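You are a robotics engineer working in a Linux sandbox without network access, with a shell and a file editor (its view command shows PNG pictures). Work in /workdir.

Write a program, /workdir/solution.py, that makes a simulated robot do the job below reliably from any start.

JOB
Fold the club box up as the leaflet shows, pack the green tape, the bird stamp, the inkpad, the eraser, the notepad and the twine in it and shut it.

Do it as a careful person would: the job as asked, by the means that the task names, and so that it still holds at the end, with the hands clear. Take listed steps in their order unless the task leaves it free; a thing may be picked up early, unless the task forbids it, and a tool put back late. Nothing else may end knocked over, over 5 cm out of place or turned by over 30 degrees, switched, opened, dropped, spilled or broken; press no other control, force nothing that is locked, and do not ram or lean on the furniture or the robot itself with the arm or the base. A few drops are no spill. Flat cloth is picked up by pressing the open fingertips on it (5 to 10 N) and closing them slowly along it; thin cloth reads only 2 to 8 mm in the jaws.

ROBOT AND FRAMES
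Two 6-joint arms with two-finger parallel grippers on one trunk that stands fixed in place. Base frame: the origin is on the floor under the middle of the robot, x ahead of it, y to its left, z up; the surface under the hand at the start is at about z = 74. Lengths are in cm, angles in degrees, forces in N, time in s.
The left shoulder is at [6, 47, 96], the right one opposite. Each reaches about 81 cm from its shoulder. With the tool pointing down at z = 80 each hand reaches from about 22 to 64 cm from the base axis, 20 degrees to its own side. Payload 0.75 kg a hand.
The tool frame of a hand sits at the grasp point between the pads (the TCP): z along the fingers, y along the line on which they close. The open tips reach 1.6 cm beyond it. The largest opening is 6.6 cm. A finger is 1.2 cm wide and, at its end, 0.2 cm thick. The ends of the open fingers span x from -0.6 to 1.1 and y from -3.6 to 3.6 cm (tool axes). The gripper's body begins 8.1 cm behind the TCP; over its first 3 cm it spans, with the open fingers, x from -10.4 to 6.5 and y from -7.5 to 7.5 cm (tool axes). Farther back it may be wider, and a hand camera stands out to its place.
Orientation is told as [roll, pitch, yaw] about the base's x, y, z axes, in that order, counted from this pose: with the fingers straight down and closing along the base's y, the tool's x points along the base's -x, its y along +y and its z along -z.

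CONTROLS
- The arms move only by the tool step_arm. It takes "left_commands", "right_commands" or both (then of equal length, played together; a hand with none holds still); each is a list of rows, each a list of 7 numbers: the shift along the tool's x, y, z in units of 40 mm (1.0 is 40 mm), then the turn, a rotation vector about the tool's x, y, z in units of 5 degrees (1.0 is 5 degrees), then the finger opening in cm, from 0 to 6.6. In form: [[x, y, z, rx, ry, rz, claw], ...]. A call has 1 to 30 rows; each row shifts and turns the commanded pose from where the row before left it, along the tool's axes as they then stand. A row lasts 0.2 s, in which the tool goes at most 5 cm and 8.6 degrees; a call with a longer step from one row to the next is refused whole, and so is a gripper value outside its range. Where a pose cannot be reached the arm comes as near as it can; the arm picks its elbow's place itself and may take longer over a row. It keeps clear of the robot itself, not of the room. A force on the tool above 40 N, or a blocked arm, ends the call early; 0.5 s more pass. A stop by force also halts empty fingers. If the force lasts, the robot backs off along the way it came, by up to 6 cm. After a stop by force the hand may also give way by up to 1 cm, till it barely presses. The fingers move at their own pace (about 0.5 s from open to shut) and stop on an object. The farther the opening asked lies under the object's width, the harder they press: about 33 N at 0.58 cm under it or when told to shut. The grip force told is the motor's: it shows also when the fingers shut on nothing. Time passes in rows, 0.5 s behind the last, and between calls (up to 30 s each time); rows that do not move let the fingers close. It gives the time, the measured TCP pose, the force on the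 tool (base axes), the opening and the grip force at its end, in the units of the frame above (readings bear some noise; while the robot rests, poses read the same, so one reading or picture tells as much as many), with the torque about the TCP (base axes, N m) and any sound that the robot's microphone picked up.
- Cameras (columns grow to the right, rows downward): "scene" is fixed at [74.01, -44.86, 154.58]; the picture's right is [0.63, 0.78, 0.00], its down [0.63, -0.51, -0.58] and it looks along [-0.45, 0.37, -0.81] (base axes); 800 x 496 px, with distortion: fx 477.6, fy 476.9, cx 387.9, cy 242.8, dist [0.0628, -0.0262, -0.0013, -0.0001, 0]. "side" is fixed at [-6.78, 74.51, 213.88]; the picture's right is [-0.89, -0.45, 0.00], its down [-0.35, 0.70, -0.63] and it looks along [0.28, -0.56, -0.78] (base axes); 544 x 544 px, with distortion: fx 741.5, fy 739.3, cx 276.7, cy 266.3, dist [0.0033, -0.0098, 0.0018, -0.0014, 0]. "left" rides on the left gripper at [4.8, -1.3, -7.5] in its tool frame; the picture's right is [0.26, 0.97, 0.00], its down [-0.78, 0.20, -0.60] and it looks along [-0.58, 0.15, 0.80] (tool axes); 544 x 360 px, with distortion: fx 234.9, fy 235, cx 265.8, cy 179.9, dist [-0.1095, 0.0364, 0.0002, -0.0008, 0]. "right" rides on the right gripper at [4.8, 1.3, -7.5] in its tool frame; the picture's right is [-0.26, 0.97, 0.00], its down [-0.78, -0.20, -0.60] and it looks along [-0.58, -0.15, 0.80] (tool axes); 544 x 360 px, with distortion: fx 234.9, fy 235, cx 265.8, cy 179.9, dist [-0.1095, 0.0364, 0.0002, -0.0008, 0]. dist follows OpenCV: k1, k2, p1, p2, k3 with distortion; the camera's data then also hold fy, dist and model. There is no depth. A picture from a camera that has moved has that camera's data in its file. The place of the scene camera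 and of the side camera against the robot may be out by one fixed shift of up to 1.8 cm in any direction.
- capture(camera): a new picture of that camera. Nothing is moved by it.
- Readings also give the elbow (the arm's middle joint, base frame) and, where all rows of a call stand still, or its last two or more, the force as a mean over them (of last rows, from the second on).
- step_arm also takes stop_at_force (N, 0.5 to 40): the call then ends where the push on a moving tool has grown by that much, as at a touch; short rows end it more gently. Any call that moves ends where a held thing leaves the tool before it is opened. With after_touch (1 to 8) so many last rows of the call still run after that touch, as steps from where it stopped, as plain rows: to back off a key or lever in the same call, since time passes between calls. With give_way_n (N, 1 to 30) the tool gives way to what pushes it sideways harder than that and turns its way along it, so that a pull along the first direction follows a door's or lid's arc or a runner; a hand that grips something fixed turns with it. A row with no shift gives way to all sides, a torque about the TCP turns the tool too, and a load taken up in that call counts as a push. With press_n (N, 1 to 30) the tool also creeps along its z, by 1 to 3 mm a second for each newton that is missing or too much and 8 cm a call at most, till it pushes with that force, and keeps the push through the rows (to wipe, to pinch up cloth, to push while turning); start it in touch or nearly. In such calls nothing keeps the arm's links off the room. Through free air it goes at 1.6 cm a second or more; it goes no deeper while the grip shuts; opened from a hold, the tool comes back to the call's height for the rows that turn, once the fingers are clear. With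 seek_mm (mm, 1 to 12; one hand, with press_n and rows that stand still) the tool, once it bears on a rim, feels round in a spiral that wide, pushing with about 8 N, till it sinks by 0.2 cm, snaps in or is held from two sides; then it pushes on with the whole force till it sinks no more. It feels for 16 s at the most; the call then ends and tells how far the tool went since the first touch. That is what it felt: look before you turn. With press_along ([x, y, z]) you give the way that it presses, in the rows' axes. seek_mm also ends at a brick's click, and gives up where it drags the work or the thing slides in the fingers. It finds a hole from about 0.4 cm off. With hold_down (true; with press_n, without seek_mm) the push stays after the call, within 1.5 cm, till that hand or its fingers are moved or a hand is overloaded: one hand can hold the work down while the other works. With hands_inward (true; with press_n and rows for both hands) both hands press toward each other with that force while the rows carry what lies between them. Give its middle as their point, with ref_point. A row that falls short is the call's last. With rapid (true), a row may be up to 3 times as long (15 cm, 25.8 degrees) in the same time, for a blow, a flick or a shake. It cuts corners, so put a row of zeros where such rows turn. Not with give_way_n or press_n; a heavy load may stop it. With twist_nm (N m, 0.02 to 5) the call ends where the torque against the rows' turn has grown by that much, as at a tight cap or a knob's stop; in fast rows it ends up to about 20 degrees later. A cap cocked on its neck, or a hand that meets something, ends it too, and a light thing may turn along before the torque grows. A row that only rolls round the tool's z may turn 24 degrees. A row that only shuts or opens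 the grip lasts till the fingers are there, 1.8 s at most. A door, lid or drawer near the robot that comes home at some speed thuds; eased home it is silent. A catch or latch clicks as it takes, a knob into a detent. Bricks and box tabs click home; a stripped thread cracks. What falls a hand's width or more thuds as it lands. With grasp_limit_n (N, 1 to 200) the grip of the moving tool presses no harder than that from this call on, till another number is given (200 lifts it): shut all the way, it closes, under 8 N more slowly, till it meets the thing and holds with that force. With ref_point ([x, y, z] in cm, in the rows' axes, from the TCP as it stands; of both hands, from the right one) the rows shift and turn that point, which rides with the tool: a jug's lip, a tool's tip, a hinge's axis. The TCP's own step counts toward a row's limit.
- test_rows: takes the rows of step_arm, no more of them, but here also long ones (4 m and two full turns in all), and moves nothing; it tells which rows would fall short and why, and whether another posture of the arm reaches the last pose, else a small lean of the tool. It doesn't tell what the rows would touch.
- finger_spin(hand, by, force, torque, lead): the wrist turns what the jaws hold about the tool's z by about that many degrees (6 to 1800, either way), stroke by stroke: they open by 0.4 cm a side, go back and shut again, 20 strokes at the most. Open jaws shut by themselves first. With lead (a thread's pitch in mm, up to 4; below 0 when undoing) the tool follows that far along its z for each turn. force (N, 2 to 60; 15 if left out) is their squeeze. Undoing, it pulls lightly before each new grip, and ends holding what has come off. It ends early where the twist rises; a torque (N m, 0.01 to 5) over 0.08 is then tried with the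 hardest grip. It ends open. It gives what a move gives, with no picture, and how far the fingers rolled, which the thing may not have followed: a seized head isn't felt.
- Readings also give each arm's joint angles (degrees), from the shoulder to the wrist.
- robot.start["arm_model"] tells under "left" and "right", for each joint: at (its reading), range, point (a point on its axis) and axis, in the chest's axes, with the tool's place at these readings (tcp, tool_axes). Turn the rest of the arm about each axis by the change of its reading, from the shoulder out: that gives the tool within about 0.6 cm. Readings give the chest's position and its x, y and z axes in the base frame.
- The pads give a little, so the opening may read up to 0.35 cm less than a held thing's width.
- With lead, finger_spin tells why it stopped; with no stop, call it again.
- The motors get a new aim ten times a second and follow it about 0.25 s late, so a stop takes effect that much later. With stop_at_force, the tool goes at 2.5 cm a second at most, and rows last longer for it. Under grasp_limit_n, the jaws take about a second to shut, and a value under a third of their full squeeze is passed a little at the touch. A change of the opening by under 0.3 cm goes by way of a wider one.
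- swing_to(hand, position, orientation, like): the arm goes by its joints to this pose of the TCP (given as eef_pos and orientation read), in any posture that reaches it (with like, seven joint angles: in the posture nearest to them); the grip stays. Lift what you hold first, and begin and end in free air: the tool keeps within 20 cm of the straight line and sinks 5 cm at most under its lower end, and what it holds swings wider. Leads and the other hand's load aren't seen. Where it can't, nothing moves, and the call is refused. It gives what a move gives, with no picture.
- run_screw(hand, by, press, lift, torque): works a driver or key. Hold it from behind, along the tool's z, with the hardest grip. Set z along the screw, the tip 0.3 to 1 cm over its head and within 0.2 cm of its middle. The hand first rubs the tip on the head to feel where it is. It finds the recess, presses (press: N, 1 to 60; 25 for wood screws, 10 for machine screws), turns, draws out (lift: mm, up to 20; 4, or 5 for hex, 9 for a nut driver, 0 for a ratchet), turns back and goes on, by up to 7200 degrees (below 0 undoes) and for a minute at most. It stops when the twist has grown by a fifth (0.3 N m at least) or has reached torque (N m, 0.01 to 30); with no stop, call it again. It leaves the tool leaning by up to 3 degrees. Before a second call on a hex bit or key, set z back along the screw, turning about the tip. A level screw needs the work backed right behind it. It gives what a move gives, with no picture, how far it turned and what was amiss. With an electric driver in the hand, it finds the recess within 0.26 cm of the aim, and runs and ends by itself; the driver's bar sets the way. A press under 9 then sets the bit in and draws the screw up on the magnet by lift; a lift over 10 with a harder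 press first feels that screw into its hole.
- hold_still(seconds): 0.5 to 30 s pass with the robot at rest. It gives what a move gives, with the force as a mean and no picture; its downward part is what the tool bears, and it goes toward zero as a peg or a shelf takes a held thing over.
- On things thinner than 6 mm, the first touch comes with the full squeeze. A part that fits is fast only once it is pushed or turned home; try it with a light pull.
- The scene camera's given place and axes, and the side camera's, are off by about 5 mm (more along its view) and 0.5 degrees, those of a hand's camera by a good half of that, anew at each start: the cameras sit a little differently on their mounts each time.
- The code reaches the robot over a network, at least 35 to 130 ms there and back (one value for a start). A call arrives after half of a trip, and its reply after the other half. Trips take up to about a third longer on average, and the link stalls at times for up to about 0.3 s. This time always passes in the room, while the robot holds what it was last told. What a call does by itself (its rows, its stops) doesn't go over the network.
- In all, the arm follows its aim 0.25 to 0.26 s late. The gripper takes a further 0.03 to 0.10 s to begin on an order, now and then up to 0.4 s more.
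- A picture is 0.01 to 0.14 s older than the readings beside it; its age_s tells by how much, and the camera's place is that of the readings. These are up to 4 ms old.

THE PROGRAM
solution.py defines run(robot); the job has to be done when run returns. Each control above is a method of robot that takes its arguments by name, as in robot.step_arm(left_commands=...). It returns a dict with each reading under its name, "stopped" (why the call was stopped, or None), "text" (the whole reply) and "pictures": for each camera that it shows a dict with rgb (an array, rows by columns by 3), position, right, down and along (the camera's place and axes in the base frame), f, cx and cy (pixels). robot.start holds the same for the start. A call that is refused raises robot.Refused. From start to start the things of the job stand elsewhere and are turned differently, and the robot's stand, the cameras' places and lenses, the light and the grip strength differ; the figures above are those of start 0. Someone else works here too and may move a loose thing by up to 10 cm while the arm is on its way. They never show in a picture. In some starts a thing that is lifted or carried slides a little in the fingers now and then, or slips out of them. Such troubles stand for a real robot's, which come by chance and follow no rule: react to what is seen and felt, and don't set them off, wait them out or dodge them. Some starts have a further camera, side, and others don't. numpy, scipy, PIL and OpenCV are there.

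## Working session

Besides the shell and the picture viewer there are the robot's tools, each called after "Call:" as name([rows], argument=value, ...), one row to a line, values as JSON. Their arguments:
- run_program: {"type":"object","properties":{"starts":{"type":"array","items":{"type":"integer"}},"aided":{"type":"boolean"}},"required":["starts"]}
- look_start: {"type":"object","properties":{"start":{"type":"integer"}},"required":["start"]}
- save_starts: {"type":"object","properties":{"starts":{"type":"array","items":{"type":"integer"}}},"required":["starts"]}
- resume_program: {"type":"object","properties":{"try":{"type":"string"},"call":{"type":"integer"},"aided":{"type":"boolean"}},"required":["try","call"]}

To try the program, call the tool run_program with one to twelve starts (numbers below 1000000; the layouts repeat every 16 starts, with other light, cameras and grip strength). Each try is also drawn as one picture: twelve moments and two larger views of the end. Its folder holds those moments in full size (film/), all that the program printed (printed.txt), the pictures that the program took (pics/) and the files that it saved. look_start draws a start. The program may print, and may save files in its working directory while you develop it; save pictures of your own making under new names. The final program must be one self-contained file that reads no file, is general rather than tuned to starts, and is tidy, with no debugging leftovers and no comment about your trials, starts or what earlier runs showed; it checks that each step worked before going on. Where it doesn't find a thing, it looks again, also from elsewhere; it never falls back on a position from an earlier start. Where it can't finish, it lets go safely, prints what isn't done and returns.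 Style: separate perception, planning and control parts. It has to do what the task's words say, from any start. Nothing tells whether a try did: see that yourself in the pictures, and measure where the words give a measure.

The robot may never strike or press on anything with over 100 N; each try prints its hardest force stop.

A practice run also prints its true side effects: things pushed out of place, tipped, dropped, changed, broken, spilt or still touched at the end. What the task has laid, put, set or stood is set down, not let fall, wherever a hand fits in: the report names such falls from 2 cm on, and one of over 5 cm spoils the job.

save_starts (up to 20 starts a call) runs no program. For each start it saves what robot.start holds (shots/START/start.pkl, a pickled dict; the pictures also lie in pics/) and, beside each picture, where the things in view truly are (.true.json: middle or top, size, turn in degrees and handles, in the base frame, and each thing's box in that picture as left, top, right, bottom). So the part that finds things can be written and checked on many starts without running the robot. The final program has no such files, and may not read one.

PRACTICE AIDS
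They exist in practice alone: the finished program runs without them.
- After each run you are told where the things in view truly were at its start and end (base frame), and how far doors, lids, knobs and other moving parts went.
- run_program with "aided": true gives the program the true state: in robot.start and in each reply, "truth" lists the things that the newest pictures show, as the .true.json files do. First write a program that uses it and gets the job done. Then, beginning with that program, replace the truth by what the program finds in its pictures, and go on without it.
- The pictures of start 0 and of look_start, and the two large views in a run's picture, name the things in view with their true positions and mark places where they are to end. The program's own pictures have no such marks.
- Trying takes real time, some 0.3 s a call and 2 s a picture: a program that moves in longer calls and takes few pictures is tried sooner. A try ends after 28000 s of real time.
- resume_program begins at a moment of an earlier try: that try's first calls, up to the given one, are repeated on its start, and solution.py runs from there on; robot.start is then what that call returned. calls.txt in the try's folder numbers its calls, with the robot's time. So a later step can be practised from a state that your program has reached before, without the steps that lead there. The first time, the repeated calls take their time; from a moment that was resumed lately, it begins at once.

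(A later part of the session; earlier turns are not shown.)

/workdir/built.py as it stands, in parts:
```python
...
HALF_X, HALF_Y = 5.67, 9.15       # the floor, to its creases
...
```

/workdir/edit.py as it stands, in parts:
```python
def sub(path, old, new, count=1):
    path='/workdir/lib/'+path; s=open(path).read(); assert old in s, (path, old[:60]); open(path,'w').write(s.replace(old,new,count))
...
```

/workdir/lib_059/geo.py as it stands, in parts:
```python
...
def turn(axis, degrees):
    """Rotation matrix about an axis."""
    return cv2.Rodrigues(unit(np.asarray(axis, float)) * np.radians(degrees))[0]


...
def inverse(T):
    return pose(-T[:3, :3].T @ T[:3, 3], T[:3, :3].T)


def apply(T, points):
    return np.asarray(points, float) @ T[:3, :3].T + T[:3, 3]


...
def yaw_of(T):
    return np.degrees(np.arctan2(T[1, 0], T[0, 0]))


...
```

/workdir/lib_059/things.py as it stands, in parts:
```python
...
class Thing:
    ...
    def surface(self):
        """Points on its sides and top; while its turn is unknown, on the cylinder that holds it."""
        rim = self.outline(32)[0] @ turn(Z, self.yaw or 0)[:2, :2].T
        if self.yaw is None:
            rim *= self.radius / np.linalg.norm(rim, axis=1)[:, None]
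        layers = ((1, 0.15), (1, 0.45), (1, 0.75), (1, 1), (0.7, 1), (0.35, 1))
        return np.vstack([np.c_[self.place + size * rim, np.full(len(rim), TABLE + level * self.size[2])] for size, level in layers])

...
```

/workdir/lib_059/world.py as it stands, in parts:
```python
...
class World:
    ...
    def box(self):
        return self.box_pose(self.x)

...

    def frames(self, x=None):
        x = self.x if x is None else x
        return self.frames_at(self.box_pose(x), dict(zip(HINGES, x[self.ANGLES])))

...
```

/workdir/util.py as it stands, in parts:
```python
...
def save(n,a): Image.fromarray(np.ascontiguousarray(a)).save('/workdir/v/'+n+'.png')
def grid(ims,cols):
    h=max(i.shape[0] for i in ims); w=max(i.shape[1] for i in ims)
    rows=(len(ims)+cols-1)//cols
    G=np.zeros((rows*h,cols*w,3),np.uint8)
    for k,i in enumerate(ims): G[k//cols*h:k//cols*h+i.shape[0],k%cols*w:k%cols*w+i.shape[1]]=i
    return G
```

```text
truly, at the start (base frame, cm): club box middle [40.3, -14.8, 74.1], turned -86.0 degrees; green tape middle [52.5, 4.3, 74.9], turned 108.0 degrees; club box inside top [40.5, -14.8, 74.3], turned -86.0 degrees; bird stamp middle [43.3, -37.0, 75.0], turned 178.0 degrees; inkpad middle [57.7, -32.8, 74.9], turned 5.0 degrees; eraser middle [37.3, 5.9, 74.8], turned -92.0 degrees; notepad middle [59.6, 5.4, 74.8], turned 75.0 degrees; twine middle [49.7, -35.8, 75.0], turned -119.0 degrees; club box right front ear middle [33.0, -26.8, 74.1], turned to -0.0 degrees (shut 90.0, open 0.0); club box right side middle [41.1, -26.2, 74.1], turned to 0.0 degrees (shut 90.0, open 0.0); club box right back ear middle [49.0, -25.6, 74.1], turned to 0.0 degrees (shut 90.0, open 0.0); club box left side middle [39.5, -3.4, 74.1], turned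 to 0.0 degrees (shut 90.0, open 0.0); club box left front ear middle [31.4, -4.0, 74.1], turned to -0.0 degrees (shut 90.0, open 0.0); club box front wall middle [32.4, -15.4, 74.1], turned to -0.0 degrees (shut 90.0, open 0.0); club box left back ear middle [47.4, -2.9, 74.1], turned to 0.0 degrees (shut 90.0, open 0.0); club box wall top middle [29.9, -15.6, 74.1], turned to -0.0 degrees (shut 90.0, open 0.0)
truly, at the end (base frame, cm): purple bead middle [39.9, 26.3, 76.1], turned -90.0 degrees; end ball middle [39.9, 31.0, 76.0], turned -90.0 degrees; club box left side middle [36.7, 7.6, 76.4], turned to 89.8 degrees (shut 90.0, open 0.0); club box left lid wing middle [37.3, 7.2, 76.8], turned to 87.7 degrees (shut 90.0, open 0.0); gold spacer middle [44.9, 26.3, 75.7], turned -90.0 degrees; club box left front ear middle [31.3, 4.9, 76.4], turned to 89.6 degrees (shut 90.0, open 0.0); pink bead middle [44.9, 31.0, 76.1], turned -90.0 degrees; gold spacer middle [39.9, 35.7, 75.7], turned -90.0 degrees; bead board middle [44.9, 31.0, 74.9], turned -90.0 degrees; club box left back ear middle [42.0, 4.9, 76.4], turned to 89.4 degrees (shut 90.0, open 0.0); dotted bead middle [49.9, 26.3, 76.2], turned -90.0 degrees; green bead middle [44.9, 35.7, 76.1], turned -90.0 degrees; club box wall top middle [31.1, -1.4, 78.7], turned to 88.4 degrees (shut 90.0, open 0.0); club box lid middle [37.2, -1.6, 78.4], turned to 95.0 degrees (shut 90.0, open 0.0); club box inner wall middle [31.5, -1.4, 76.5], turned to 90.7 degrees (shut 90.0, open 0.0); club box lid flap middle [32.0, -1.5, 76.4], turned to 84.6 degrees (shut 90.0, open 0.0)
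truly, parts that move: club box right front ear turns from 90 (shut) to 0 (open) degrees: -0 at the start, -37 to 149.5 on the way, 89.6 at the end; club box right side turns from 90 (shut) to 0 (open) degrees: 0 at the start, 0 to 148.8 on the way, 89.8 at the end; club box right back ear turns from 90 (shut) to 0 (open) degrees: 0 at the start, -37 to 148.2 on the way, 85.3 at the end; club box left side turns from 90 (shut) to 0 (open) degrees: 0 at the start, 0 to 146.1 on the way, 89.8 at the end; club box left front ear turns from 90 (shut) to 0 (open) degrees: -0 at the start, -27.9 to 148.6 on the way, 89.6 at the end; club box front wall turns from 90 (shut) to 0 (open) degrees: -0 at the start, -0.1 to 90.9 on the way, 89.3 at the end; club box left back ear turns from 90 (shut) to 0 (open) degrees: 0 at the start, -27.8 to 147.5 on the way, 89.4 at the end; club box wall top turns from 90 (shut) to 0 (open) degrees: -0 at the start, -0 to 98.7 on the way, 88.4 at the end
The box is folded, packed and shut.

start 429: the program ran to its end; ended at 1302 s after 835 calls; force stops 0; side effects: none; picture: runs/060_start429/film.png
truly, at the start (base frame, cm): club box middle [34.6, -20.7, 74.1], turned -98.0 degrees; green tape middle [35.8, 11.4, 74.9], turned 67.0 degrees; club box inside top [34.8, -20.7, 74.3], turned -98.0 degrees; bird stamp middle [30.3, -48.1, 75.0], turned 76.0 degrees; inkpad middle [34.9, -41.4, 74.9], turned 95.0 degrees; eraser middle [54.3, -4.2, 74.8], turned 29.0 degrees; notepad middle [33.5, 1.6, 74.8], turned 66.0 degrees; twine middle [54.5, -41.4, 75.0], turned 139.0 degrees; club box left front ear middle [28.2, -8.2, 74.1], turned to -0.0 degrees (shut 90.0, open 0.0); club box left side middle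 [36.3, -9.4, 74.1], turned to 0.0 degrees (shut 90.0, open 0.0); club box left back ear middle [44.1, -10.6, 74.1], turned to 0.0 degrees (shut 90.0, open 0.0); club box front wall middle [26.8, -19.5, 74.1], turned to -0.0 degrees (shut 90.0, open 0.0); club box wall top middle [24.2, -19.1, 74.1], turned to -0.0 degrees (shut 90.0, open 0.0); club box inner wall middle [21.7, -18.7, 74.1], turned to -0.0 degrees (shut 90.0, open 0.0); purple bead middle [29.9, 21.3, 76.1], turned -90.0 degrees; gold spacer middle [34.9, 21.3, 75.7], turned -90.0 degrees
truly, at the end (base frame, cm): club box middle [35.7, -1.7, 74.1], turned -93.0 degrees; purple bead middle [29.9, 21.3, 76.1], turned -90.0 degrees; gold spacer middle [34.9, 21.3, 75.7], turned -90.0 degrees; pink bead middle [34.9, 26.0, 76.1], turned -90.0 degrees; dotted bead middle [39.9, 21.3, 76.2], turned -90.0 degrees; bead board middle [34.9, 26.0, 74.9], turned -90.0 degrees; green bead middle [34.9, 30.7, 76.1], turned -90.0 degrees; yellow bead middle [39.9, 30.7, 76.1], turned -90.0 degrees; club box left side middle [36.1, 7.5, 76.4], turned to 89.8 degrees (shut 90.0, open 0.0); club box left lid wing middle [36.6, 7.0, 76.9], turned to 88.0 degrees (shut 90.0, open 0.0); club box left front ear middle [30.6, 4.9, 76.4], turned to 89.6 degrees (shut 90.0, open 0.0); club box left back ear middle [41.3, 4.7, 76.4], turned to 89.4 degrees (shut 90.0, open 0.0); club box wall top middle [30.3, -1.4, 78.7], turned to 88.4 degrees (shut 90.0, open 0.0); club box lid middle [36.4, -1.7, 78.5], turned to 94.2 degrees (shut 90.0, open 0.0); club box lid flap middle [31.2, -1.5, 76.6], turned to 85.3 degrees (shut 90.0, open 0.0); club box inner wall middle [30.7, -1.4, 76.5], turned to 90.7 degrees (shut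 90.0, open 0.0)
truly, parts that move: club box left front ear turns from 90 (shut) to 0 (open) degrees: -0 at the start, -27.9 to 149 on the way, 89.6 at the end; club box left side turns from 90 (shut) to 0 (open) degrees: 0 at the start, 0 to 146.7 on the way, 89.8 at the end; club box left back ear turns from 90 (shut) to 0 (open) degrees: 0 at the start, -27.9 to 148.9 on the way, 89.4 at the end; club box front wall turns from 90 (shut) to 0 (open) degrees: -0 at the start, -2.4 to 91 on the way, 89.3 at the end; club box wall top turns from 90 (shut) to 0 (open) degrees: -0 at the start, -0 to 98.8 on the way, 88.4 at the end; club box inner wall turns from 90 (shut) to 0 (open) degrees: -0 at the start, -0 to 108.1 on the way, 90.7 at the end; club box right side turns from 90 (shut) to 0 (open) degrees: 0 at the start, 0 to 147.2 on the way, 89.8 at the end; club box right front ear turns from 90 (shut) to 0 (open) degrees: -0 at the start, -30.2 to 150 on the way, 89.6 at the end
The box is folded, packed and shut.

start 431: the program ran to its end; ended at 1142 s after 754 calls; force stops 0; side effects: none; picture: runs/060_start431/film.png
truly, at the start (base frame, cm): club box middle [39.6, -6.5, 74.1], turned -72.0 degrees; green tape middle [31.3, 13.5, 74.9], turned 78.0 degrees; club box inside top [39.7, -6.4, 74.3], turned -72.0 degrees; bird stamp middle [47.2, -26.2, 75.0], turned -94.0 degrees; inkpad middle [38.6, -30.4, 74.9], turned 84.0 degrees; eraser middle [54.4, 15.6, 74.8], turned -67.0 degrees; notepad middle [44.3, 12.9, 74.8], turned -163.0 degrees; twine middle [31.6, -35.8, 75.0], turned -52.0 degrees; club box right side middle [43.1, -17.3, 74.1], turned to 0.0 degrees (shut 90.0, open 0.0); club box right front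 ear middle [35.3, -19.8, 74.1], turned to -0.0 degrees (shut 90.0, open 0.0); club box right back ear middle [50.5, -14.9, 74.1], turned to 0.0 degrees (shut 90.0, open 0.0); club box left side middle [36.1, 4.4, 74.1], turned to 0.0 degrees (shut 90.0, open 0.0); club box left front ear middle [28.3, 1.9, 74.1], turned to -0.0 degrees (shut 90.0, open 0.0); club box left back ear middle [43.6, 6.8, 74.1], turned to 0.0 degrees (shut 90.0, open 0.0); club box right lid wing middle [57.6, -11.5, 74.1], turned to 0.0 degrees (shut 90.0, open 0.0); club box front wall middle [32.0, -8.9, 74.1], turned to -0.0 degrees (shut 90.0, open 0.0)
truly, at the end (base frame, cm): club box middle [34.9, -1.2, 74.1], turned -93.0 degrees; purple bead middle [34.9, 31.3, 76.1], turned -90.0 degrees; club box left side middle [35.3, 7.9, 76.4], turned to 89.8 degrees (shut 90.0, open 0.0); club box left lid wing middle [35.8, 7.5, 76.8], turned to 88.3 degrees (shut 90.0, open 0.0); gold spacer middle [39.9, 31.3, 75.7], turned -90.0 degrees; club box left front ear middle [29.9, 5.4, 76.4], turned to 89.6 degrees (shut 90.0, open 0.0); end ball middle [34.9, 36.0, 76.0], turned -90.0 degrees; dotted bead middle [44.9, 31.3, 76.2], turned -90.0 degrees; club box left back ear middle [40.6, 5.1, 76.4], turned to 89.4 degrees (shut 90.0, open 0.0); bead board middle [39.9, 36.0, 74.9], turned -90.0 degrees; club box wall top middle [29.5, -0.9, 78.7], turned to 86.7 degrees (shut 90.0, open 0.0); club box lid middle [35.6, -1.2, 78.5], turned to 94.7 degrees (shut 90.0, open 0.0); club box inner wall middle [29.9, -1.0, 76.5], turned to 92.3 degrees (shut 90.0, open 0.0); club box front wall middle [29.2, -0.9, 76.4], turned to 89.4 degrees (shut 90.0, open 0.0); club box right side middle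 [34.4, -10.3, 76.4], turned to 89.8 degrees (shut 90.0, open 0.0); club box back wall middle [40.6, -1.5, 76.4], turned to 87.3 degrees (shut 90.0, open 0.0)
truly, parts that move: club box right side turns from 90 (shut) to 0 (open) degrees: 0 at the start, 0 to 150.3 on the way, 89.8 at the end; club box right front ear turns from 90 (shut) to 0 (open) degrees: -0 at the start, -43.1 to 148.9 on the way, 89.6 at the end; club box right back ear turns from 90 (shut) to 0 (open) degrees: 0 at the start, -43.1 to 150.2 on the way, 85.9 at the end; club box left side turns from 90 (shut) to 0 (open) degrees: 0 at the start, 0 to 146.8 on the way, 89.8 at the end; club box left front ear turns from 90 (shut) to 0 (open) degrees: -0 at the start, -28.2 to 149 on the way, 89.6 at the end; club box left back ear turns from 90 (shut) to 0 (open) degrees: 0 at the start, -28.2 to 148.8 on the way, 89.4 at the end; club box right lid wing turns from 90 (shut) to 0 (open) degrees: 0 at the start, 0 to 151.5 on the way, 88.2 at the end; club box front wall turns from 90 (shut) to 0 (open) degrees: -0 at the start, -0.1 to 90.7 on the way, 89.4 at the end
the green tape was missed
the left hand cannot reach [44.4  2.1 74.8]
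The box is folded, packed and shut.
```

```bash
cd /workdir && sed -n '/^class Thing/,/^def footprint/p' lib/things.py; grep -n "def is_packed" -A14 lib/plan.py; cat lib/pack.py; grep -n "def locate\|def search\|def find" -A32 lib/watch.py
```

```text
class Thing:
    """A thing to pack. Its top has a colour between two radii, or else is wooden with a dark mark."""

    def __init__(self, name, size, is_round, colour, radii):
        self.name, self.size, self.is_round, self.colour, self.radii = name, vec(*size), is_round, colour, radii
        self.radius = self.size[0] / 2 if is_round else np.hypot(*size[:2]) / 2
        self.place = self.yaw = self.in_box = None
        self.missing = False

    def stow(self, box):
        """Note that it lies in the box, and goes wherever the box goes."""
        self.in_box = inverse(box) @ pose((*self.place, TABLE), turn(Z, self.yaw or 0))

    def ride(self, box):
        T = box @ self.in_box
        self.place, self.yaw = T[:2, 3], None if self.yaw is None else yaw_of(T)

    def likeness(self, picture, camera_pose, grid):
        """For each cell how much it looks like this thing's middle, and how clear the view of it is."""
        def above(image, fill=0.0):
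            return picture.from_above(camera_pose, image, grid, self.size[2], fill)
        colour, (inner, outer) = above(COLOURS[self.colour](picture)), self.radii
        if self.colour == "wood":
            light = above(picture.light) - 5
            mean, square = (ring_mean(image, grid, outer + 0.3, outer + 0.6) for image in (light, light ** 2))
            rim = mean - 1.5 * np.sqrt(np.maximum(square - mean ** 2, 0))
            score = ramp(rim - ring_mean(light, grid, inner, outer), 0.0, 0.2) * ring_mean(colour, grid, outer + 0.3, outer + 0.7) ** 2
        else:
            score = ring_mean(colour, grid, inner, outer) - 2 * ring_mean(colour, grid, self.radius + 0.9, self.radius + 1.6)
            score -= ring_mean(colour, grid, 0, inner - 0.4) if inner else 0
        clear = ring_mean(above(bare_wood(picture) | bare_card(picture)), grid, self.radius + 0.6, self.radius + 1.6)
        return np.maximum(score, 0), ramp(clear, 0.3, 0.7) * (1 - 0.8 * ring_mean(above(picture.glare), grid, 0, 1.5))

    def outline(self, count=40):
        """Points round the top, and the outward normals there."""
        if self.is_round:
            normals = np.array([turn(Z, a)[:2, 0] for a in np.linspace(0, 360, count, endpoint=False)])
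            return normals * self.radius, normals
        normals = np.repeat([(1, 0), (0, 1), (-1, 0), (0, -1)], count // 4, 0)
        along = np.tile(np.linspace(-0.85, 0.85, count // 4), 4)[:, None] * normals[:, ::-1]
        return (normals + along) * self.size[:2] / 2, normals

    def surface(self):
        """Points on its sides and top; while its turn is unknown, on the cylinder that holds it."""
        rim = self.outline(32)[0] @ turn(Z, self.yaw or 0)[:2, :2].T
        if self.yaw is None:
            rim *= self.radius / np.linalg.norm(rim, axis=1)[:, None]
        layers = ((1, 0.15), (1, 0.45), (1, 0.75), (1, 1), (0.7, 1), (0.35, 1))
        return np.vstack([np.c_[self.place + size * rim, np.full(len(rim), TABLE + level * self.size[2])] for size, level in layers])

    def seen_edges(self, place, yaw, eye):
        """The top's outline and the foot of the sides that face the eye, as seen in the top's plane, with normals and weights."""
        points, normals = (v @ turn(Z, yaw)[:2, :2].T for v in self.outline())
        foot = (eye[:2] - place - points) * self.size[2] / (eye[2] - TABLE)
        shown = ramp((foot * normals).sum(1), 0.2, 0.7)
        facing = shown > 0
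        return np.vstack([points, (points + foot)[facing]]), np.vstack([normals, normals[facing]]), np.r_[np.ones(len(points)), shown[facing]]

    def fit_outline(self, picture, camera_pose, near):
        """The place and turn, close to near, at which the thing's edges are best seen, and the share that is."""
        grid, reach = Grid(near - 8, near + 8, 0.05), 26
        views = [cv2.GaussianBlur(picture.from_above(camera_pose, image, grid, self.size[2]), (0, 0), 1.2)
                 for image in (picture.light, picture.warm, picture.cool)]
        slopes = np.array([np.gradient(view, grid.cell) for view in views])

        @lru_cache(None)
        def edge(degrees):
            across, along = (np.linalg.norm(slopes[:, 0] * n[0] + slopes[:, 1] * n[1], axis=0) for n in turn(Z, degrees)[:2, :2].T)
            return np.tanh(np.maximum(across - along, 0) / 0.7)

        def window(image, offset=(0, 0)):
            i, j = np.clip(grid.index(near + offset), reach, grid.shape[0] - reach - 1)
            return image[i - reach:i + reach + 1, j - reach:j + reach + 1]
        places, likeness = (window(image) for image in (grid.xy, self.likeness(picture, camera_pose, grid)[0]))
        fits = []
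        for yaw in [0] if self.is_round else np.arange(0, 180, 2.0):
            points, normals, weights = self.seen_edges(near, yaw, camera_pose[:3, 3])
            headings = np.round(np.degrees(np.arctan2(normals[:, 1], normals[:, 0]))) % 180
            share = sum(w * window(edge(h), p) for p, h, w in zip(points, headings, weights)) / weights.sum()
            score = share + 0.5 * likeness
            cell = np.unravel_index(np.argmax(score), score.shape)
            fits.append((score[cell], places[cell], yaw, share[cell]))
        return max(fits, key=lambda fit: fit[0])[1:]


def make_things():
    return [Thing("green tape", (3.6, 3.6, 1.8), True, "green", (1.35, 1.8)),
            Thing("bird stamp", (3.6, 2.8, 2.0), False, "wood", (0.38, 0.72)),
            Thing("inkpad", (3.3, 3.3, 1.9), False, "purple", (0, 1.6)),
            Thing("eraser", (4.2, 2.2, 1.6), False, "blue", (0, 1.0)),
            Thing("notepad", (4.0, 4.0, 1.6), False, "yellow", (0, 1.9)),
            Thing("twine", (3.2, 3.2, 2.0), True, "wood", (0, 0.24))]


SEARCH_GRID = Grid((12, -62), (76, 46), 0.16)


def search_thing(world, thing, pictures, grid=SEARCH_GRID):
    """How much each cell looks like the thing's place over all pictures, and how well it is seen."""
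    votes, weights = 0.0, 0.4
    for picture in pictures:
        score, clear = thing.likeness(picture, world.camera_pose(picture), grid)
        slack = 0.4 if picture.camera in HANDS else 0.7
        weight = clear * (1.0 if picture.camera in HANDS else 0.5)
        votes, weights = votes + weight * cv2.dilate(score, ring(grid, 0, slack)) ** 2, weights + weight
    return np.sqrt(cv2.GaussianBlur(votes / weights, (0, 0), 0.3 / grid.cell)), weights


def footprint(frames, grid=TABLE_GRID):
127:    def is_packed(self, thing, slack=0.0):
128-        """Whether a thing lies in the box, clear of where the flap and the wings go in."""
129-        x, y, _ = apply(inverse(self.world.box), thing.surface()).T
130-        return not thing.missing and x.min() > -4.45 - slack and x.max() < 5.6 + slack and np.abs(y).max() < 8.2 + slack
131-
132-    def free_slots(self, thing):
133-        """The places in the box that no other thing takes up, the thing's own first."""
134-        taken = [apply(inverse(self.world.box), (*other.place, TABLE))[:2] for other in self.things if other is not thing]
135-        own = list(self.SLOTS)[self.things.index(thing)]
136-        slots = sorted(self.SLOTS, key=lambda slot: (slot != own, "middle" in slot))
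137-        return [slot for slot in slots if np.abs(np.array(taken) - self.SLOTS[slot]).max(1).min() > 3.3]
138-
139-    def bearing(self, hand, place):
140-        x, y = place - self.world.kinematics[hand].shoulder[:2]
141-        return np.degrees(np.arctan2(y, x))
from collections import Counter
from watch import *


class Packer:
    """The hand movements that pick the things up and put them down."""
    HOVER = pose((0, 0, -7))

    def __init__(self, world, mover, watcher, planner):
        self.world, self.mover, self.watcher, self.planner = world, mover, watcher, planner
        self.tries = Counter()

    def rest(self, hand):
        start = self.mover.aimed(hand)
        if gap(start, Watcher.REST[hand])[0] > 2:
            self.mover.move(hand, pose((*start[:2, 3], max(start[2, 3], TABLE + 10)), start[:3, :3]), free=True)
            self.mover.swing({hand: Watcher.REST[hand]}, OPEN)

    def hover(self, thing, grasp):
        """Bring the open fingers over a thing. Returns whether that was only a small move."""
        mover, hand = self.mover, grasp.hand
        target = holding(thing.place, grasp.heading, grasp.lean) @ self.HOVER
        distance, angle = gap(mover.aimed(hand), target)
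        self.rest(OTHER[hand])
        if distance > 6 or angle > 60:
            start = mover.aimed(hand)
            if start[2, 3] < TABLE + 10:
                mover.move(hand, pose((*start[:2, 3], TABLE + 11), start[:3, :3]), free=True)
            mover.swing({hand: pose((*target[:2, 3], TABLE + 11), target[:3, :3])}, OPEN)
        mover.move(hand, target, free=True)
        return distance < 2.5 and angle < 50

    def approach(self, thing, plan):
        """Hover over a thing till it has been measured from there. Returns the transfer that plan gives."""
        measured = settled = False
        for _ in range(8):
            self.planner.set_obstacles(thing)
            transfer = plan(thing)
            if transfer is None:
                raise Trouble(f"the {thing.name} cannot be reached")
            MARK(self, "plan", thing.name, transfer)
            if (self.hover(thing, transfer.grasp) and measured) or settled:
                return transfer
            before = thing.place if measured else np.inf
            measured = self.watcher.locate(thing, transfer.grasp.hand)
            settled = measured and np.linalg.norm(thing.place - before) < 0.8
            if not measured:
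                self.rest(transfer.grasp.hand)
                if not self.watcher.search(thing, self.watcher.pictures(), 0.55):
                    self.watcher.look_round_for(thing)
        raise Trouble(f"the {thing.name} could not be measured")

    def lower_into_box(self, grasp, slot):
        """Lower a held thing into a slot, wherever the box now is. Returns whether it came down to the floor."""
        mover, hand = self.mover, grasp.hand

        def at(lift):
            return holding(self.planner.slot_place(slot), yaw_of(self.world.box), grasp.lean, lift)

        def sinks(lift, blocked):
            mover.move(hand, at(lift), speed=5)
            MARK(self, "sinks", lift, (mover.tip(hand) - at(0))[2, 3])
            return mover.tip(hand)[2, 3] < at(blocked)[2, 3]
        for shift in (0.1, 1.0):
            self.watcher.look(cameras=(OTHER[hand], "scene"), shift=shift, yaw=4 * shift)
            mover.place(hand, at(5.3), within=0.15)
            if sinks(3.0, 4.0) and sinks(-0.3, 1.3):
                return True
            mover.move(hand, at(5.3), speed=8)
        return False

    def move_thing(self, thing, plan):
        """Pick a thing up and set it down where plan says; then see where it lies."""
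        transfer = self.approach(thing, plan)
        if transfer.slot and self.planner.is_packed(thing):
            return
        mover, grasp, hand = self.mover, transfer.grasp, transfer.grasp.hand
        arm, way = mover.arms[hand], self.planner.carry_way(thing, transfer)
        try:
            mover.place(hand, holding(thing.place, grasp.heading, grasp.lean), grasp.opening, 7, 0.15)
            mover.set_grip(hand, SHUT)
            MARK(self, "gripped", thing.name, arm.width)
            if arm.width < 1.0:
                raise Trouble(f"the {thing.name} was missed")
            mover.carrying = True
            mover.follow({hand: mover.joint_path(hand, mover.line(hand, way[:1], 6) + way[1:])}, free=True)
            if arm.width < 1.0:
                raise Trouble(f"the {thing.name} slipped out")
            if not transfer.slot:
                mover.place(hand, way[-1], within=0.15)
                mover.move(hand, holding(transfer.place, transfer.heading, grasp.lean, -0.45), speed=5)
            elif not self.lower_into_box(grasp, transfer.slot):
                mover.move(hand, way[::-1], free=True)
                mover.move(hand, holding(thing.place, grasp.heading, grasp.lean, -0.45), speed=5)
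            MARK(self, "down", thing.name, arm.width)
            thing.place = mover.tip(hand)[:2, 3]
            mover.set_grip(hand, min(OPEN, arm.width + 1.0))
        except Trouble as trouble:
            print(trouble)
            thing.place = mover.tip(hand)[:2, 3]
            mover.set_grip(hand, min(OPEN, max(arm.width + 1.0, 3.0)))
        mover.carrying, thing.yaw = False, None
        mover.move(hand, pose(2 * Z) @ mover.aimed(hand) @ self.HOVER, free=True)
        mover.set_grip(hand, OPEN)
        if not self.watcher.locate(thing, hand):
            self.rest(hand)
            self.watcher.search(thing, self.watcher.pictures(), 0.55)

    def clear_the_way(self):
        """Set aside the things that lie where the box is to be folded, as far as that can be done."""
        planner = self.planner
        while True:
            zone = planner.work_zone()
            things = [thing for thing in planner.in_the_way() if self.tries[thing.name] < 4]
            if not things:
                break
            thing = min(things, key=lambda thing: (self.tries[thing.name], planner.side_of(thing), -zone[TABLE_GRID.index(thing.place)]))
            self.tries[thing.name] += 1
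            try:
                self.move_thing(thing, lambda thing: planner.to_parking(thing, zone))
            except Trouble as trouble:
                print(trouble)
                MARK(self, "trouble", trouble)
        for hand in HANDS:
            self.rest(hand)

    def pack(self, thing):
        """Put a thing into the box, or on a handier spot where it cannot go there at once."""
        self.move_thing(thing, lambda thing: self.planner.to_slot(thing) or self.planner.to_handier_spot(thing))
        for hand in HANDS:
            self.rest(hand)
56:    def search(self, thing, pictures, least=0.4):
57-        """Look for a thing all over the table."""
58-        place, score = SEARCH_GRID.best(search_thing(self.world, thing, pictures)[0] * self.ground * self.vacant(thing, SEARCH_GRID))
59-        MARK(self, "search", thing.name, place, score)
60-        if score > least:
61-            thing.place, thing.yaw, thing.missing = place, None, False
62-        return score > least
63-
64-    def look_round_for(self, thing):
65-        """Look for a thing from one place after another, above the open lid."""
66-        pictures = []
67-        for views in self.SURVEY:
68-            self.mover.swing({hand: pose((*p[:2], TABLE + 17), R) for hand, (p, R) in zip(HANDS, views)}, OPEN)
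69-            pictures += self.pictures()
70-            if self.search(thing, pictures, 0.55) or (views is self.SURVEY[-1] and self.search(thing, pictures, 0.3)):
71-                return self.mover.swing(self.REST)
72-        thing.missing = True
73-        raise Trouble(f"the {thing.name} was not found")
74-
75:    def locate(self, thing, hand):
76-        """Measure a thing's place and turn with the camera of a hand that hovers over it."""
77-        picture, grid = self.mover.picture(hand), Grid(thing.place - 13, thing.place + 13, 0.1)
78-        camera_pose = self.world.camera_pose(picture)
79-        score, clear = thing.likeness(picture, camera_pose, grid)
80-        score = cv2.GaussianBlur(score * (0.3 + 0.7 * clear), (0, 0), 2) * self.vacant(thing, grid)
81-        place, score = grid.best(score * (1 - np.linalg.norm(grid.xy - thing.place, axis=2) / 40))
82-        place, yaw, share = thing.fit_outline(picture, camera_pose, place)
83-        MARK(self, "locate", thing.name, place, yaw, score, share)
84-        seen = score > 0.25 and share > 0.35 and score + share > 1.0
85-        if seen:
86-            thing.place, thing.yaw, thing.missing = place, yaw, False
87-        return seen
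88-
89-    def track_things(self, pictures):
90-        """Notice things that are no longer where they were."""
91-        for thing in (thing for thing in self.things if thing.in_box is None):
92-            grid = Grid(thing.place - 14, thing.place + 14, 0.16)
93-            score, weight = search_thing(self.world, thing, pictures, grid)
94-            place, best = grid.best(score * self.vacant(thing, grid) * self.ground[SEARCH_GRID.index(grid.xy)])
95-            here = grid.index(thing.place)
96-            if best > 0.6 and score[here] < 0.2 and weight[here] > 0.8 and np.linalg.norm(place - thing.place) > 2:
97-                thing.place, thing.yaw = place, None
98-                MARK(self, "moved", thing.name, place, best)
99-
100-    def look(self, *creases, cameras=(), shift=0.4, yaw=1.5):
101-        """Measure the box anew; the creases named may have any angle."""
102-        world = self.world
103-        world.loosen(shift, yaw, {name: 1.5 for name, angle in world.angles.items() if abs(angle) > 2 and name not in world.locked})
104-        pictures = self.pictures(*cameras)
105-        share = world.follow_box(pictures, [name for name in creases if name not in world.locked])
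106-        MARK(self, "look", share, creases)
107-        for thing in self.things:
```

```bash
cd /workdir && python - <<'E'
import re,glob,os,json,numpy as np
from PIL import Image, ImageDraw
d='runs/060_start424'
fs=sorted(glob.glob(d+'/pics/*_right.png'),key=lambda f:int(os.path.basename(f).split('_')[0]))
fs=[f for f in fs if int(os.path.basename(f).split('_')[0])>780]
print(len(fs))
M=Image.new('RGB',(204*10,135*((len(fs)+9)//10)))
for i,f in enumerate(fs):
    im=Image.open(f).resize((204,135)); ImageDraw.Draw(im).text((2,2),os.path.basename(f)[:4],fill=(0,255,255)); M.paste(im,(204*(i%10),135*(i//10)))
M.save('m424.png')
E
```

```text
45
```

View /workdir/m424.png

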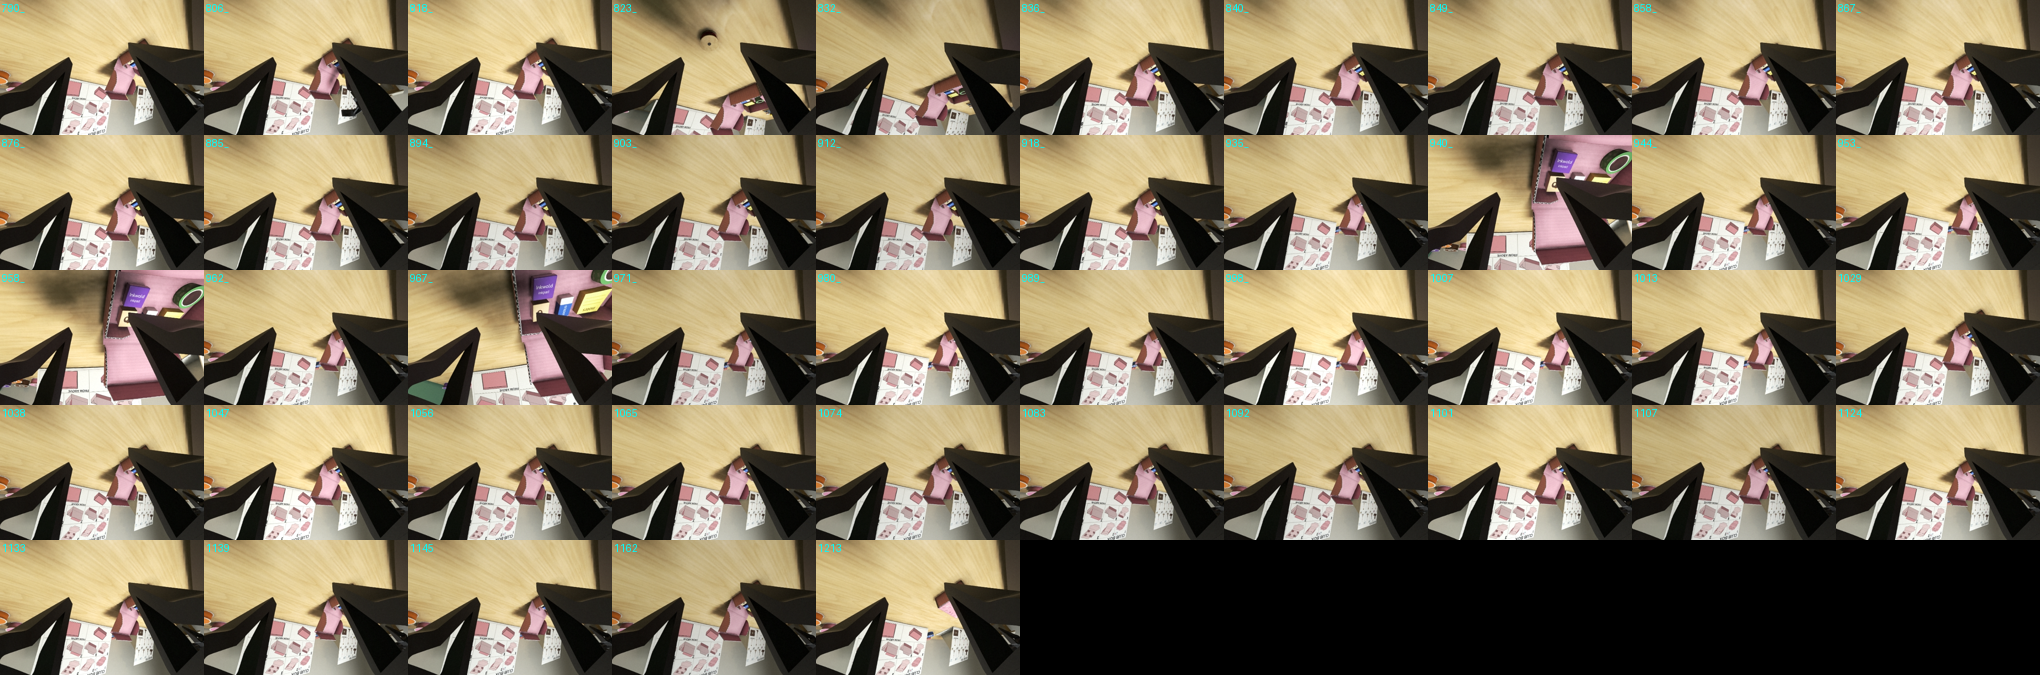

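```bash
cd /workdir && cp built.py built_060.py && cp -r lib lib_060 && sed -n 1,56p lib/watch.py; sed -n 100,116p lib/watch.py; grep -n "is_packed\|\.missing" lib/*.py dry.py; grep -n "class Picture" -A22 lib/vision.py; ls runs/060_start424/pics | sed -n '225,300p' | tr '\n' ' '; cat runs/060_start424/pics/836_right.json; for d in runs/05[0-8]_*; do grep -h "CK s11" $d/log.txt 2>/dev/null | sed "s|^|$d |"; done | awk '{print $1,$4,$7}' | sort -k3 -n | head -8
```

```text
from motion import *


class Watcher:
    """Takes the pictures, from where they are needed, and keeps what is known up to date."""
    REST = {"left": pose((32, 20, TABLE + 14), aim(25, -70, -60)), "right": pose((33, -32, TABLE + 14), aim(20, 70, 55))}
    SURVEY = [(((30, 2, 13), aim(25, -65, -60)), ((33, -26, 13), aim(15, 60, 50))),
              (((27, 22, 16), aim(0, 0, 0)), ((27, -36, 16), aim(0, 0, 0))),
              (((43, 18, 14), aim(10, -20, 0)), ((44, -32, 14), aim(10, 20, 0))),
              (((34, 2, 10), aim(25, -70, 20)), ((36, -20, 10), aim(15, 60, -20)))]
    CLOSE_VIEWS = [(((-3, 10, 10), aim(30, -70, -60)), ((0, -12, 10), aim(10, 60, 0))),
                   (((-1, 8, 4), aim(35, -70, 0)), ((-2, -14, 5), aim(0, 0, 50))),
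                   (((0, 12, 5), aim(12, -90, 0)), ((0, -11, 5), aim(0, 0, 0)))]

    def __init__(self, world, mover, start):
        self.world, self.mover, self.things = world, mover, make_things()
        self.fixed = [camera for camera in start["pictures"] if camera not in HANDS]
        self.first = [Picture(camera, data) for camera, data in start["pictures"].items()]
        for picture in self.first:
            if picture.camera in HANDS:
                world.set_mount(picture.camera, picture, start)
                world.attach(picture, mover.arms[picture.camera].q)

    def pictures(self, *cameras):
        return [self.mover.picture(camera) for camera in cameras or (*HANDS, *self.fixed)]

    def survey(self):
        """Find the box and the things from several sides. Returns the heights of what stands on the table."""
        pictures = self.first
        found = self.world.find_box(pictures) > 0.6
        for views in self.SURVEY:
            self.mover.swing({hand: pose(vec(*p) + TABLE * Z, R) for hand, (p, R) in zip(HANDS, views)}, OPEN)
            new = self.pictures(*HANDS) if found and views is not self.SURVEY[1] else self.pictures()
            found = self.world.follow_box(new) > 0.6
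            pictures = pictures + new
            MARK(self, "survey", found)
        if not found:
            raise Trouble("the box was not found")
        self.world.yaw_range = 60
        heights = height_map(self.world, pictures)
        level = ring_mean(np.float32(heights < 2.5), TABLE_GRID, 2.6, 4.5)[TABLE_GRID.index(SEARCH_GRID.xy)]
        self.ground = ramp(level, 0.3, 0.75) * ramp(-heights[TABLE_GRID.index(SEARCH_GRID.xy)], -16, -8)
        for thing in self.things:
            if not self.search(thing, pictures):
                self.look_round_for(thing)
        return heights

    def vacant(self, thing, grid):
        """The cells that no other thing lies on."""
        cells = np.ones(grid.shape, bool)
        for other in self.things:
            if other is not thing and other.place is not None:
                cells &= np.linalg.norm(grid.xy - other.place, axis=2) > 1.8
        return cells

    def search(self, thing, pictures, least=0.4):
    def look(self, *creases, cameras=(), shift=0.4, yaw=1.5):
        """Measure the box anew; the creases named may have any angle."""
        world = self.world
        world.loosen(shift, yaw, {name: 1.5 for name, angle in world.angles.items() if abs(angle) > 2 and name not in world.locked})
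        pictures = self.pictures(*cameras)
        share = world.follow_box(pictures, [name for name in creases if name not in world.locked])
        MARK(self, "look", share, creases)
        for thing in self.things:
            if thing.in_box is not None:
                thing.ride(world.box)
        if not cameras:
            self.track_things(pictures)
        return share > 0.6

    def calibrate(self):
        """Look at the flat blank from close by, to learn where the fingertips truly are."""
        for views in self.CLOSE_VIEWS:
lib/job.py:141:            self.repeat(pack, lambda tried: self.planner.is_packed(thing, 0.15 * np.clip(tried - 1, 0, 5)), (), len(shifts))
lib/pack.py:75:        if transfer.slot and self.planner.is_packed(thing):
lib/plan.py:127:    def is_packed(self, thing, slack=0.0):
lib/plan.py:130:        return not thing.missing and x.min() > -4.45 - slack and x.max() < 5.6 + slack and np.abs(y).max() < 8.2 + slack
lib/things.py:48:        self.missing = False
lib/watch.py:61:            thing.place, thing.yaw, thing.missing = place, None, False
lib/watch.py:72:        thing.missing = True
lib/watch.py:86:            thing.place, thing.yaw, thing.missing = place, yaw, False
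37:class Picture:
38-    """One camera picture with its lens, its stated pose and its colour measures."""
39-
40-    def __init__(self, camera, data):
41-        self.camera = camera
42-        self.rgb = np.asarray(data["rgb"])
43-        self.height, self.width = self.rgb.shape[:2]
44-        self.f = vec(data["f"], data.get("fy", data["f"]))
45-        self.centre = vec(data["cx"], data["cy"])
46-        self.dist = np.array(data.get("dist", np.zeros(5)), float)
47-        u, _, vt = np.linalg.svd(np.stack([data["right"], data["down"], data["along"]], 1))
48-        self.stated = pose(data["position"], u @ vt)
49-        self._measure_colours()
50-
51-    def _measure_colours(self):
52-        """Colours against the table's wood. pink is above zero on card, also where it is overexposed."""
53-        smooth = cv2.GaussianBlur(self.rgb.astype(np.float32), (0, 0), 0.6)
54-        red, green, blue = np.moveaxis(np.log(smooth + 6), 2, 0)
55-        warm, cool = red - green, blue - green
56-        wood = (red > np.log(70)) & (cool < -0.22) & (warm > 0.03) & (warm < 0.45) & (smooth[..., 0] < 245)
57-        wood_warm, wood_cool = (np.median(warm[wood]), np.median(cool[wood])) if wood.mean() > 0.01 else (0.2, -0.5)
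58-        self.warm, self.cool = warm - wood_warm, cool - wood_cool
59-        self.glare = ramp(smooth[..., 0], 236, 252)
1183_left.json 1183_left.png 1184_scene.json 1184_scene.png 1212_left.json 1212_left.png 1213_right.json 1213_right.png 1214_scene.json 1214_scene.png 1215_side.json 1215_side.png 127_right.json 127_right.png 153_left.json 153_left.png 154_right.json 154_right.png 155_scene.json 155_scene.png 156_side.json 156_side.png 169_left.json 169_left.png 195_left.json 195_left.png 196_right.json 196_right.png 197_scene.json 197_scene.png 198_side.json 198_side.png 224_left.json 224_left.png 225_right.json 225_right.png 226_scene.json 226_scene.png 227_side.json 227_side.png 253_left.json 253_left.png 254_right.json 254_right.png 255_scene.json 255_scene.png 256_side.json 256_side.png 282_left.json 282_left.png 283_right.json 283_right.png 284_scene.json 284_scene.png 285_side.json 285_side.png 311_left.json 311_left.png 312_right.json 312_right.png 313_scene.json 313_scene.png 314_side.json 314_side.png 348_left.json 348_left.png 349_right.json 349_right.png 350_scene.json 350_scene.png 351_side.json 351_side.png 388_left.json 388_left.png 389_right.json 389_right.png {"position": [28.4, -37.96, 94.98], "right": [-0.6705, 0.7239, 0.1629], "down": [0.5356, 0.3202, 0.7815], "along": [0.5135, 0.6112, -0.6023], "f": 234.9, "cx": 265.8, "cy": 179.9, "fy": 235.0, "dist": [-0.1095, 0.0364, 0.0002, -0.0008, 0], "model": "radial", "age_s": 0.033}runs/057_start111 886 434
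runs/058_start216 713 1797
runs/053_start1 739 1856
runs/053_start5 727 1870
runs/058_start220 730 1870
runs/058_start215 748 2026
runs/053_start8 819 2047
runs/058_start209 775 2093
```

Call:
save_starts(starts=[424])

```text
shots/424: start.pkl, pics/000_scene.true.json, pics/000_right.true.json, pics/000_left.true.json, pics/000_side.true.json
```

```bash
cd /workdir && grep -n "def frames\b\|def frames(" -B1 -A4 lib/world.py; grep -n "^def apply" -A4 lib/geo.py; python - <<'E'
from edit import *
sub('things.py','''        self.missing = False

''','''        self.missing = False
        self.brought = False              # whether a hand last left it over the box's floor

''')
sub('world.py','''    def frames(self''','''    def over_floor(self, places):
        """Whether places on the table lie within the box's walls, or right at them."""
        x, y = np.moveaxis((places - self.box[:2, 3]) @ turn(Z, yaw_of(self.box))[:2, :2], -1, 0)
        return (np.abs(x) < HALF_X + 0.8) & (np.abs(y) < HALF_Y + 0.8)

    def frames(self''')
sub('plan.py','''        """Whether a thing lies in the box, clear of where the flap and the wings go in."""
        x, y, _ = apply(inverse(self.world.box), thing.surface()).T
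        return not thing.missing and x.min() > -4.45 - slack and x.max() < 5.6 + slack and np.abs(y).max() < 8.2 + slack
''','''        """Whether a thing was put into the box and lies there, clear of where the flap and the wings go in."""
        x, y, _ = apply(inverse(self.world.box), thing.surface()).T
        clear = x.min() > -4.45 - slack and x.max() < 5.6 + slack and np.abs(y).max() < 8.2 + slack
        return thing.brought and not thing.missing and clear
''')
sub('watch.py','''        """The cells that no other thing lies on."""
        cells = np.ones(grid.shape, bool)
''','''        """The cells that no other thing lies on; among the packed things only if it was brought there."""
        cells = np.ones(grid.shape, bool)
        if not thing.brought and any(other.in_box is not None for other in self.things):
            cells &= ~self.world.over_floor(grid.xy)
''')
sub('pack.py','''        mover.carrying, thing.yaw = False, None
''','''        mover.carrying, thing.yaw, thing.brought = False, None, self.world.over_floor(thing.place)
''')
E
diff -r lib lib_060 -x __pycache__; cat dry.py | head -90; ls runs/060_start424/pics/*.png | sed 's|.*/||' | sort -n | awk -F_ '$1>810 && $1<880' | tr '\n' ' '; grep -n "def camera_pose" -A12 lib/world.py; grep -n "def attach" -A8 lib/world.py; sed -n 1,25p lib/rig.py
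```

```text
57-
58:    def frames(self, x=None):
59-        x = self.x if x is None else x
60-        return self.frames_at(self.box_pose(x), dict(zip(HINGES, x[self.ANGLES])))
61-
62-    def frames_at(self, box, angles):
52:def apply(T, points):
53-    return np.asarray(points, float) @ T[:3, :3].T + T[:3, 3]
54-
55-
56-def about(point, axis, degrees):
diff -r -x __pycache__ lib/pack.py lib_060/pack.py
102c102
<         mover.carrying, thing.yaw, thing.brought = False, None, self.world.over_floor(thing.place)
---
>         mover.carrying, thing.yaw = False, None
diff -r -x __pycache__ lib/plan.py lib_060/plan.py
128c128
<         """Whether a thing was put into the box and lies there, clear of where the flap and the wings go in."""
---
>         """Whether a thing lies in the box, clear of where the flap and the wings go in."""
130,131c130
<         clear = x.min() > -4.45 - slack and x.max() < 5.6 + slack and np.abs(y).max() < 8.2 + slack
<         return thing.brought and not thing.missing and clear
---
>         return not thing.missing and x.min() > -4.45 - slack and x.max() < 5.6 + slack and np.abs(y).max() < 8.2 + slack
diff -r -x __pycache__ lib/things.py lib_060/things.py
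49d48
<         self.brought = False              # whether a hand last left it over the box's floor
diff -r -x __pycache__ lib/watch.py lib_060/watch.py
49c49
<         """The cells that no other thing lies on; among the packed things only if it was brought there."""
---
>         """The cells that no other thing lies on."""
51,52d50
<         if not thing.brought and any(other.in_box is not None for other in self.things):
<             cells &= ~self.world.over_floor(grid.xy)
diff -r -x __pycache__ lib/world.py lib_060/world.py
58,62d57
<     def over_floor(self, places):
<         """Whether places on the table lie within the box's walls, or right at them."""
<         x, y = np.moveaxis((places - self.box[:2, 3]) @ turn(Z, yaw_of(self.box))[:2, :2], -1, 0)
<         return (np.abs(x) < HALF_X + 0.8) & (np.abs(y) < HALF_Y + 0.8)
< 
import sys; sys.path[:0]=['lib']
from util import *
from dev import *
from job import *
import geo
class DryMover(Mover):
    def follow(s,paths,grips=None,free=False,**o):
        for h,path in paths.items():
            a=s.arms[h]; g=list(np.atleast_1d((grips or {}).get(h,a.grip))); g=(g+g[-1:]*len(path))[:len(path)]
            if 'grasp_limit_n' in o and g[-1]==0: g=[6.1]*len(path)
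            for i,(q,w) in enumerate(zip(path,g)):
                a.q=a.aim=q; a.width=a.grip=w
                if w==0: a.width=3 if s.packing else .18
                if i%3==0 or i==len(path)-1: s.scan(h)
            s.rows+=len(path)+3
    def scan(s,h):
        W=s.world; T=s.tip(h); p=apply(T,hand_points(s.arms[h].width)[::2]); o=OTHER[h]; nb=len(BODY_POINTS)//2
        v={'reach':60.5-np.linalg.norm(apply(T,[-.6,0,-21.6])-W.kinematics[h].shoulder),'plat':np.hypot(np.maximum(p[:,0]-17,0),np.maximum(p[:,2]-83.3,0)).min(),
           'body':p[-nb:,2].min()-74,'hands':cKDTree(apply(s.tip(o),hand_points(s.arms[o].width)[::3])).query(p[::3])[0].min(),'room':s.J.planner.room.query(p)[0].min(),'q4':s.arms[h].q[4]}
        if not s.packing: v['things']=cKDTree(np.vstack([t.surface() for t in s.J.watcher.things])).query(p)[0].min()
        for k,x in v.items(): s.worst[k]=min(x,s.worst.get(k,99))
    def wait(s,t): s.rows+=5*t
    def press(s,h,f,**o): s.clicks+=int(s.world.angles["inner"]>90)
class DryWatcher(Watcher):
    def __init__(s,W,M,things): s.world,s.mover,s.things=W,M,things
    def look(s,*a,**k): return True
    def locate(s,t,h): t.yaw=t.yaw if t.yaw is not None else 10.; return True
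def make(n):
    W,pics,close,T=pickle.load(open('data/survey%d.pk'%n,'rb')); st=load(n); things=make_things(); W.lying='floor'; W.yaw_range=60; W.locked=()
    for t in things: t.place=vec(*T[t.name]['centre'][:2]); t.yaw=T[t.name]['yaw']
    J=Job.__new__(Job); J.world=W; M=J.mover=DryMover(None,W,st); M.worst={}; M.rows=0; M.J=J; M.packing=False
    J.watcher=DryWatcher(W,M,things); J.planner=Planner(W,things,height_map(W,pics))
    J.packer=Packer(W,M,J.watcher,J.planner); J.folder=Folder(W,M,J.watcher,J.planner); J.folder.rest_both(); M.worst={}; M.rows=0
    return J
if __name__=='__main__':
  for n in map(int,sys.argv[1:]):
    J=make(n); M=J.mover; W=J.world
    def hook(who,tag,*a):
        if tag=='plan': M.packing=True; hook.last=a
        if tag=='down': x=hook.last[1]; print('    ',a[0],x.grasp.hand,round(x.grasp.heading),x.grasp.lean,x.place.round(1),round(x.heading),x.slot)
        if tag in HANDS and a[0] in('slid','pressed','pinched'): M.packing=False
        if tag in HANDS and a[0]=='slid': print('    slid',tag,W.x[[0,1,5]],M.tip(tag)[:2,3])
    geo.HOOK[0]=hook
    for name,step in J.steps()[1:]:
        t0=time.time()
        if 'raising' in name: pass
        try: step()
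        except Trouble as e: print('   TROUBLE',e)
        if 'shut' in name: pass
        print(n,name,'%ds'%(M.rows/5),'cpu %.0f'%(time.time()-t0),' '.join('%s %.1f'%kv for kv in M.worst.items())); M.worst={}; M.rows=0
814_left.png 817_left.png 818_right.png 819_scene.png 820_side.png 823_right.png 832_right.png 835_left.png 836_right.png 837_scene.png 838_side.png 839_left.png 840_right.png 841_scene.png 842_side.png 845_left.png 848_left.png 849_right.png 850_scene.png 851_side.png 854_left.png 857_left.png 858_right.png 859_scene.png 860_side.png 863_left.png 866_left.png 867_right.png 868_scene.png 869_side.png 872_left.png 875_left.png 876_right.png 877_scene.png 878_side.png 120:    def camera_pose(self, picture, x=None):
121-        x = self.x if x is None else x
122-        name = picture.camera
123-        if name in HANDS:
124-            return self.tip(name, picture.q, x) @ pose(self.shift[name]) @ self.mount[name]
125-        e = x[self.ERRORS[name]]
126-        return pose(picture.stated[:3, 3] + e[:3], from_rotvec(e[3:]) @ picture.stated[:3, :3])
127-
128-    def search_box(self, pictures):
129-        """The likeliest places (x, y, yaw) of the box in its present shape, by where the pictures are pink."""
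130-        frames = self.frames_at(np.eye(4), self.angles)
131-        points = np.vstack([apply(frames[name], SURFACES[name]) for name in NAMES])
132-        levels = np.round(points[:, 2] / 1.5).astype(int)
113:    def attach(self, picture, q=None):
114-        """Note the arm's posture in a hand camera's picture."""
115-        if picture.camera in HANDS:
116-            stated_tool = picture.stated @ inverse(TIP @ self.mount[picture.camera])
117-            solved = self.kinematics[picture.camera].solve(stated_tool, q)
118-            picture.q = q if solved is None else solved
119-
120-    def camera_pose(self, picture, x=None):
121-        x = self.x if x is None else x
"""development harness for the whole job"""
from dev import *
from job import *
import geo, builtins
T0=time.time(); LIMIT=[900]
class Watchdog(BaseException): pass
SHORT={'green tape':'tape','bird stamp':'stamp'}
def fmt(x):
    if isinstance(x,Transfer): g=x.grasp; return '%s h%.0f l%d w%.1f o%.1f -> %s h%.0f %s'%(g.hand[0],g.heading,g.lean,g.width,g.opening,np.round(x.place,1),x.heading,x.slot or '')
    if isinstance(x,np.ndarray): return str(np.round(x,1))
    if isinstance(x,(float,np.floating)): return '%.2f'%x if abs(x)<10 else '%.0f'%x
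    return str(SHORT.get(x,x) if isinstance(x,str) else x)
class TLink(Link):
    def __init__(s,robot,calls=0):
        super().__init__(robot,calls); s.T={t['name']:t for t in s.truth or []}
    def __getattr__(s,n):
        f=super().__getattr__(n)
        def g(**k):
            if time.time()-T0>LIMIT[0]: log('WATCHDOG'); raise Watchdog()
            r=f(**k)
            for t in r.get('truth') or []: s.T[t['name']]=t
            return r
        return g
Mover.__getstate__=lambda s:{k:v for k,v in s.__dict__.items() if k not in('robot','reading')}
Watcher.__getstate__=lambda s:{k:v for k,v in s.__dict__.items() if k not in('first',)}
```

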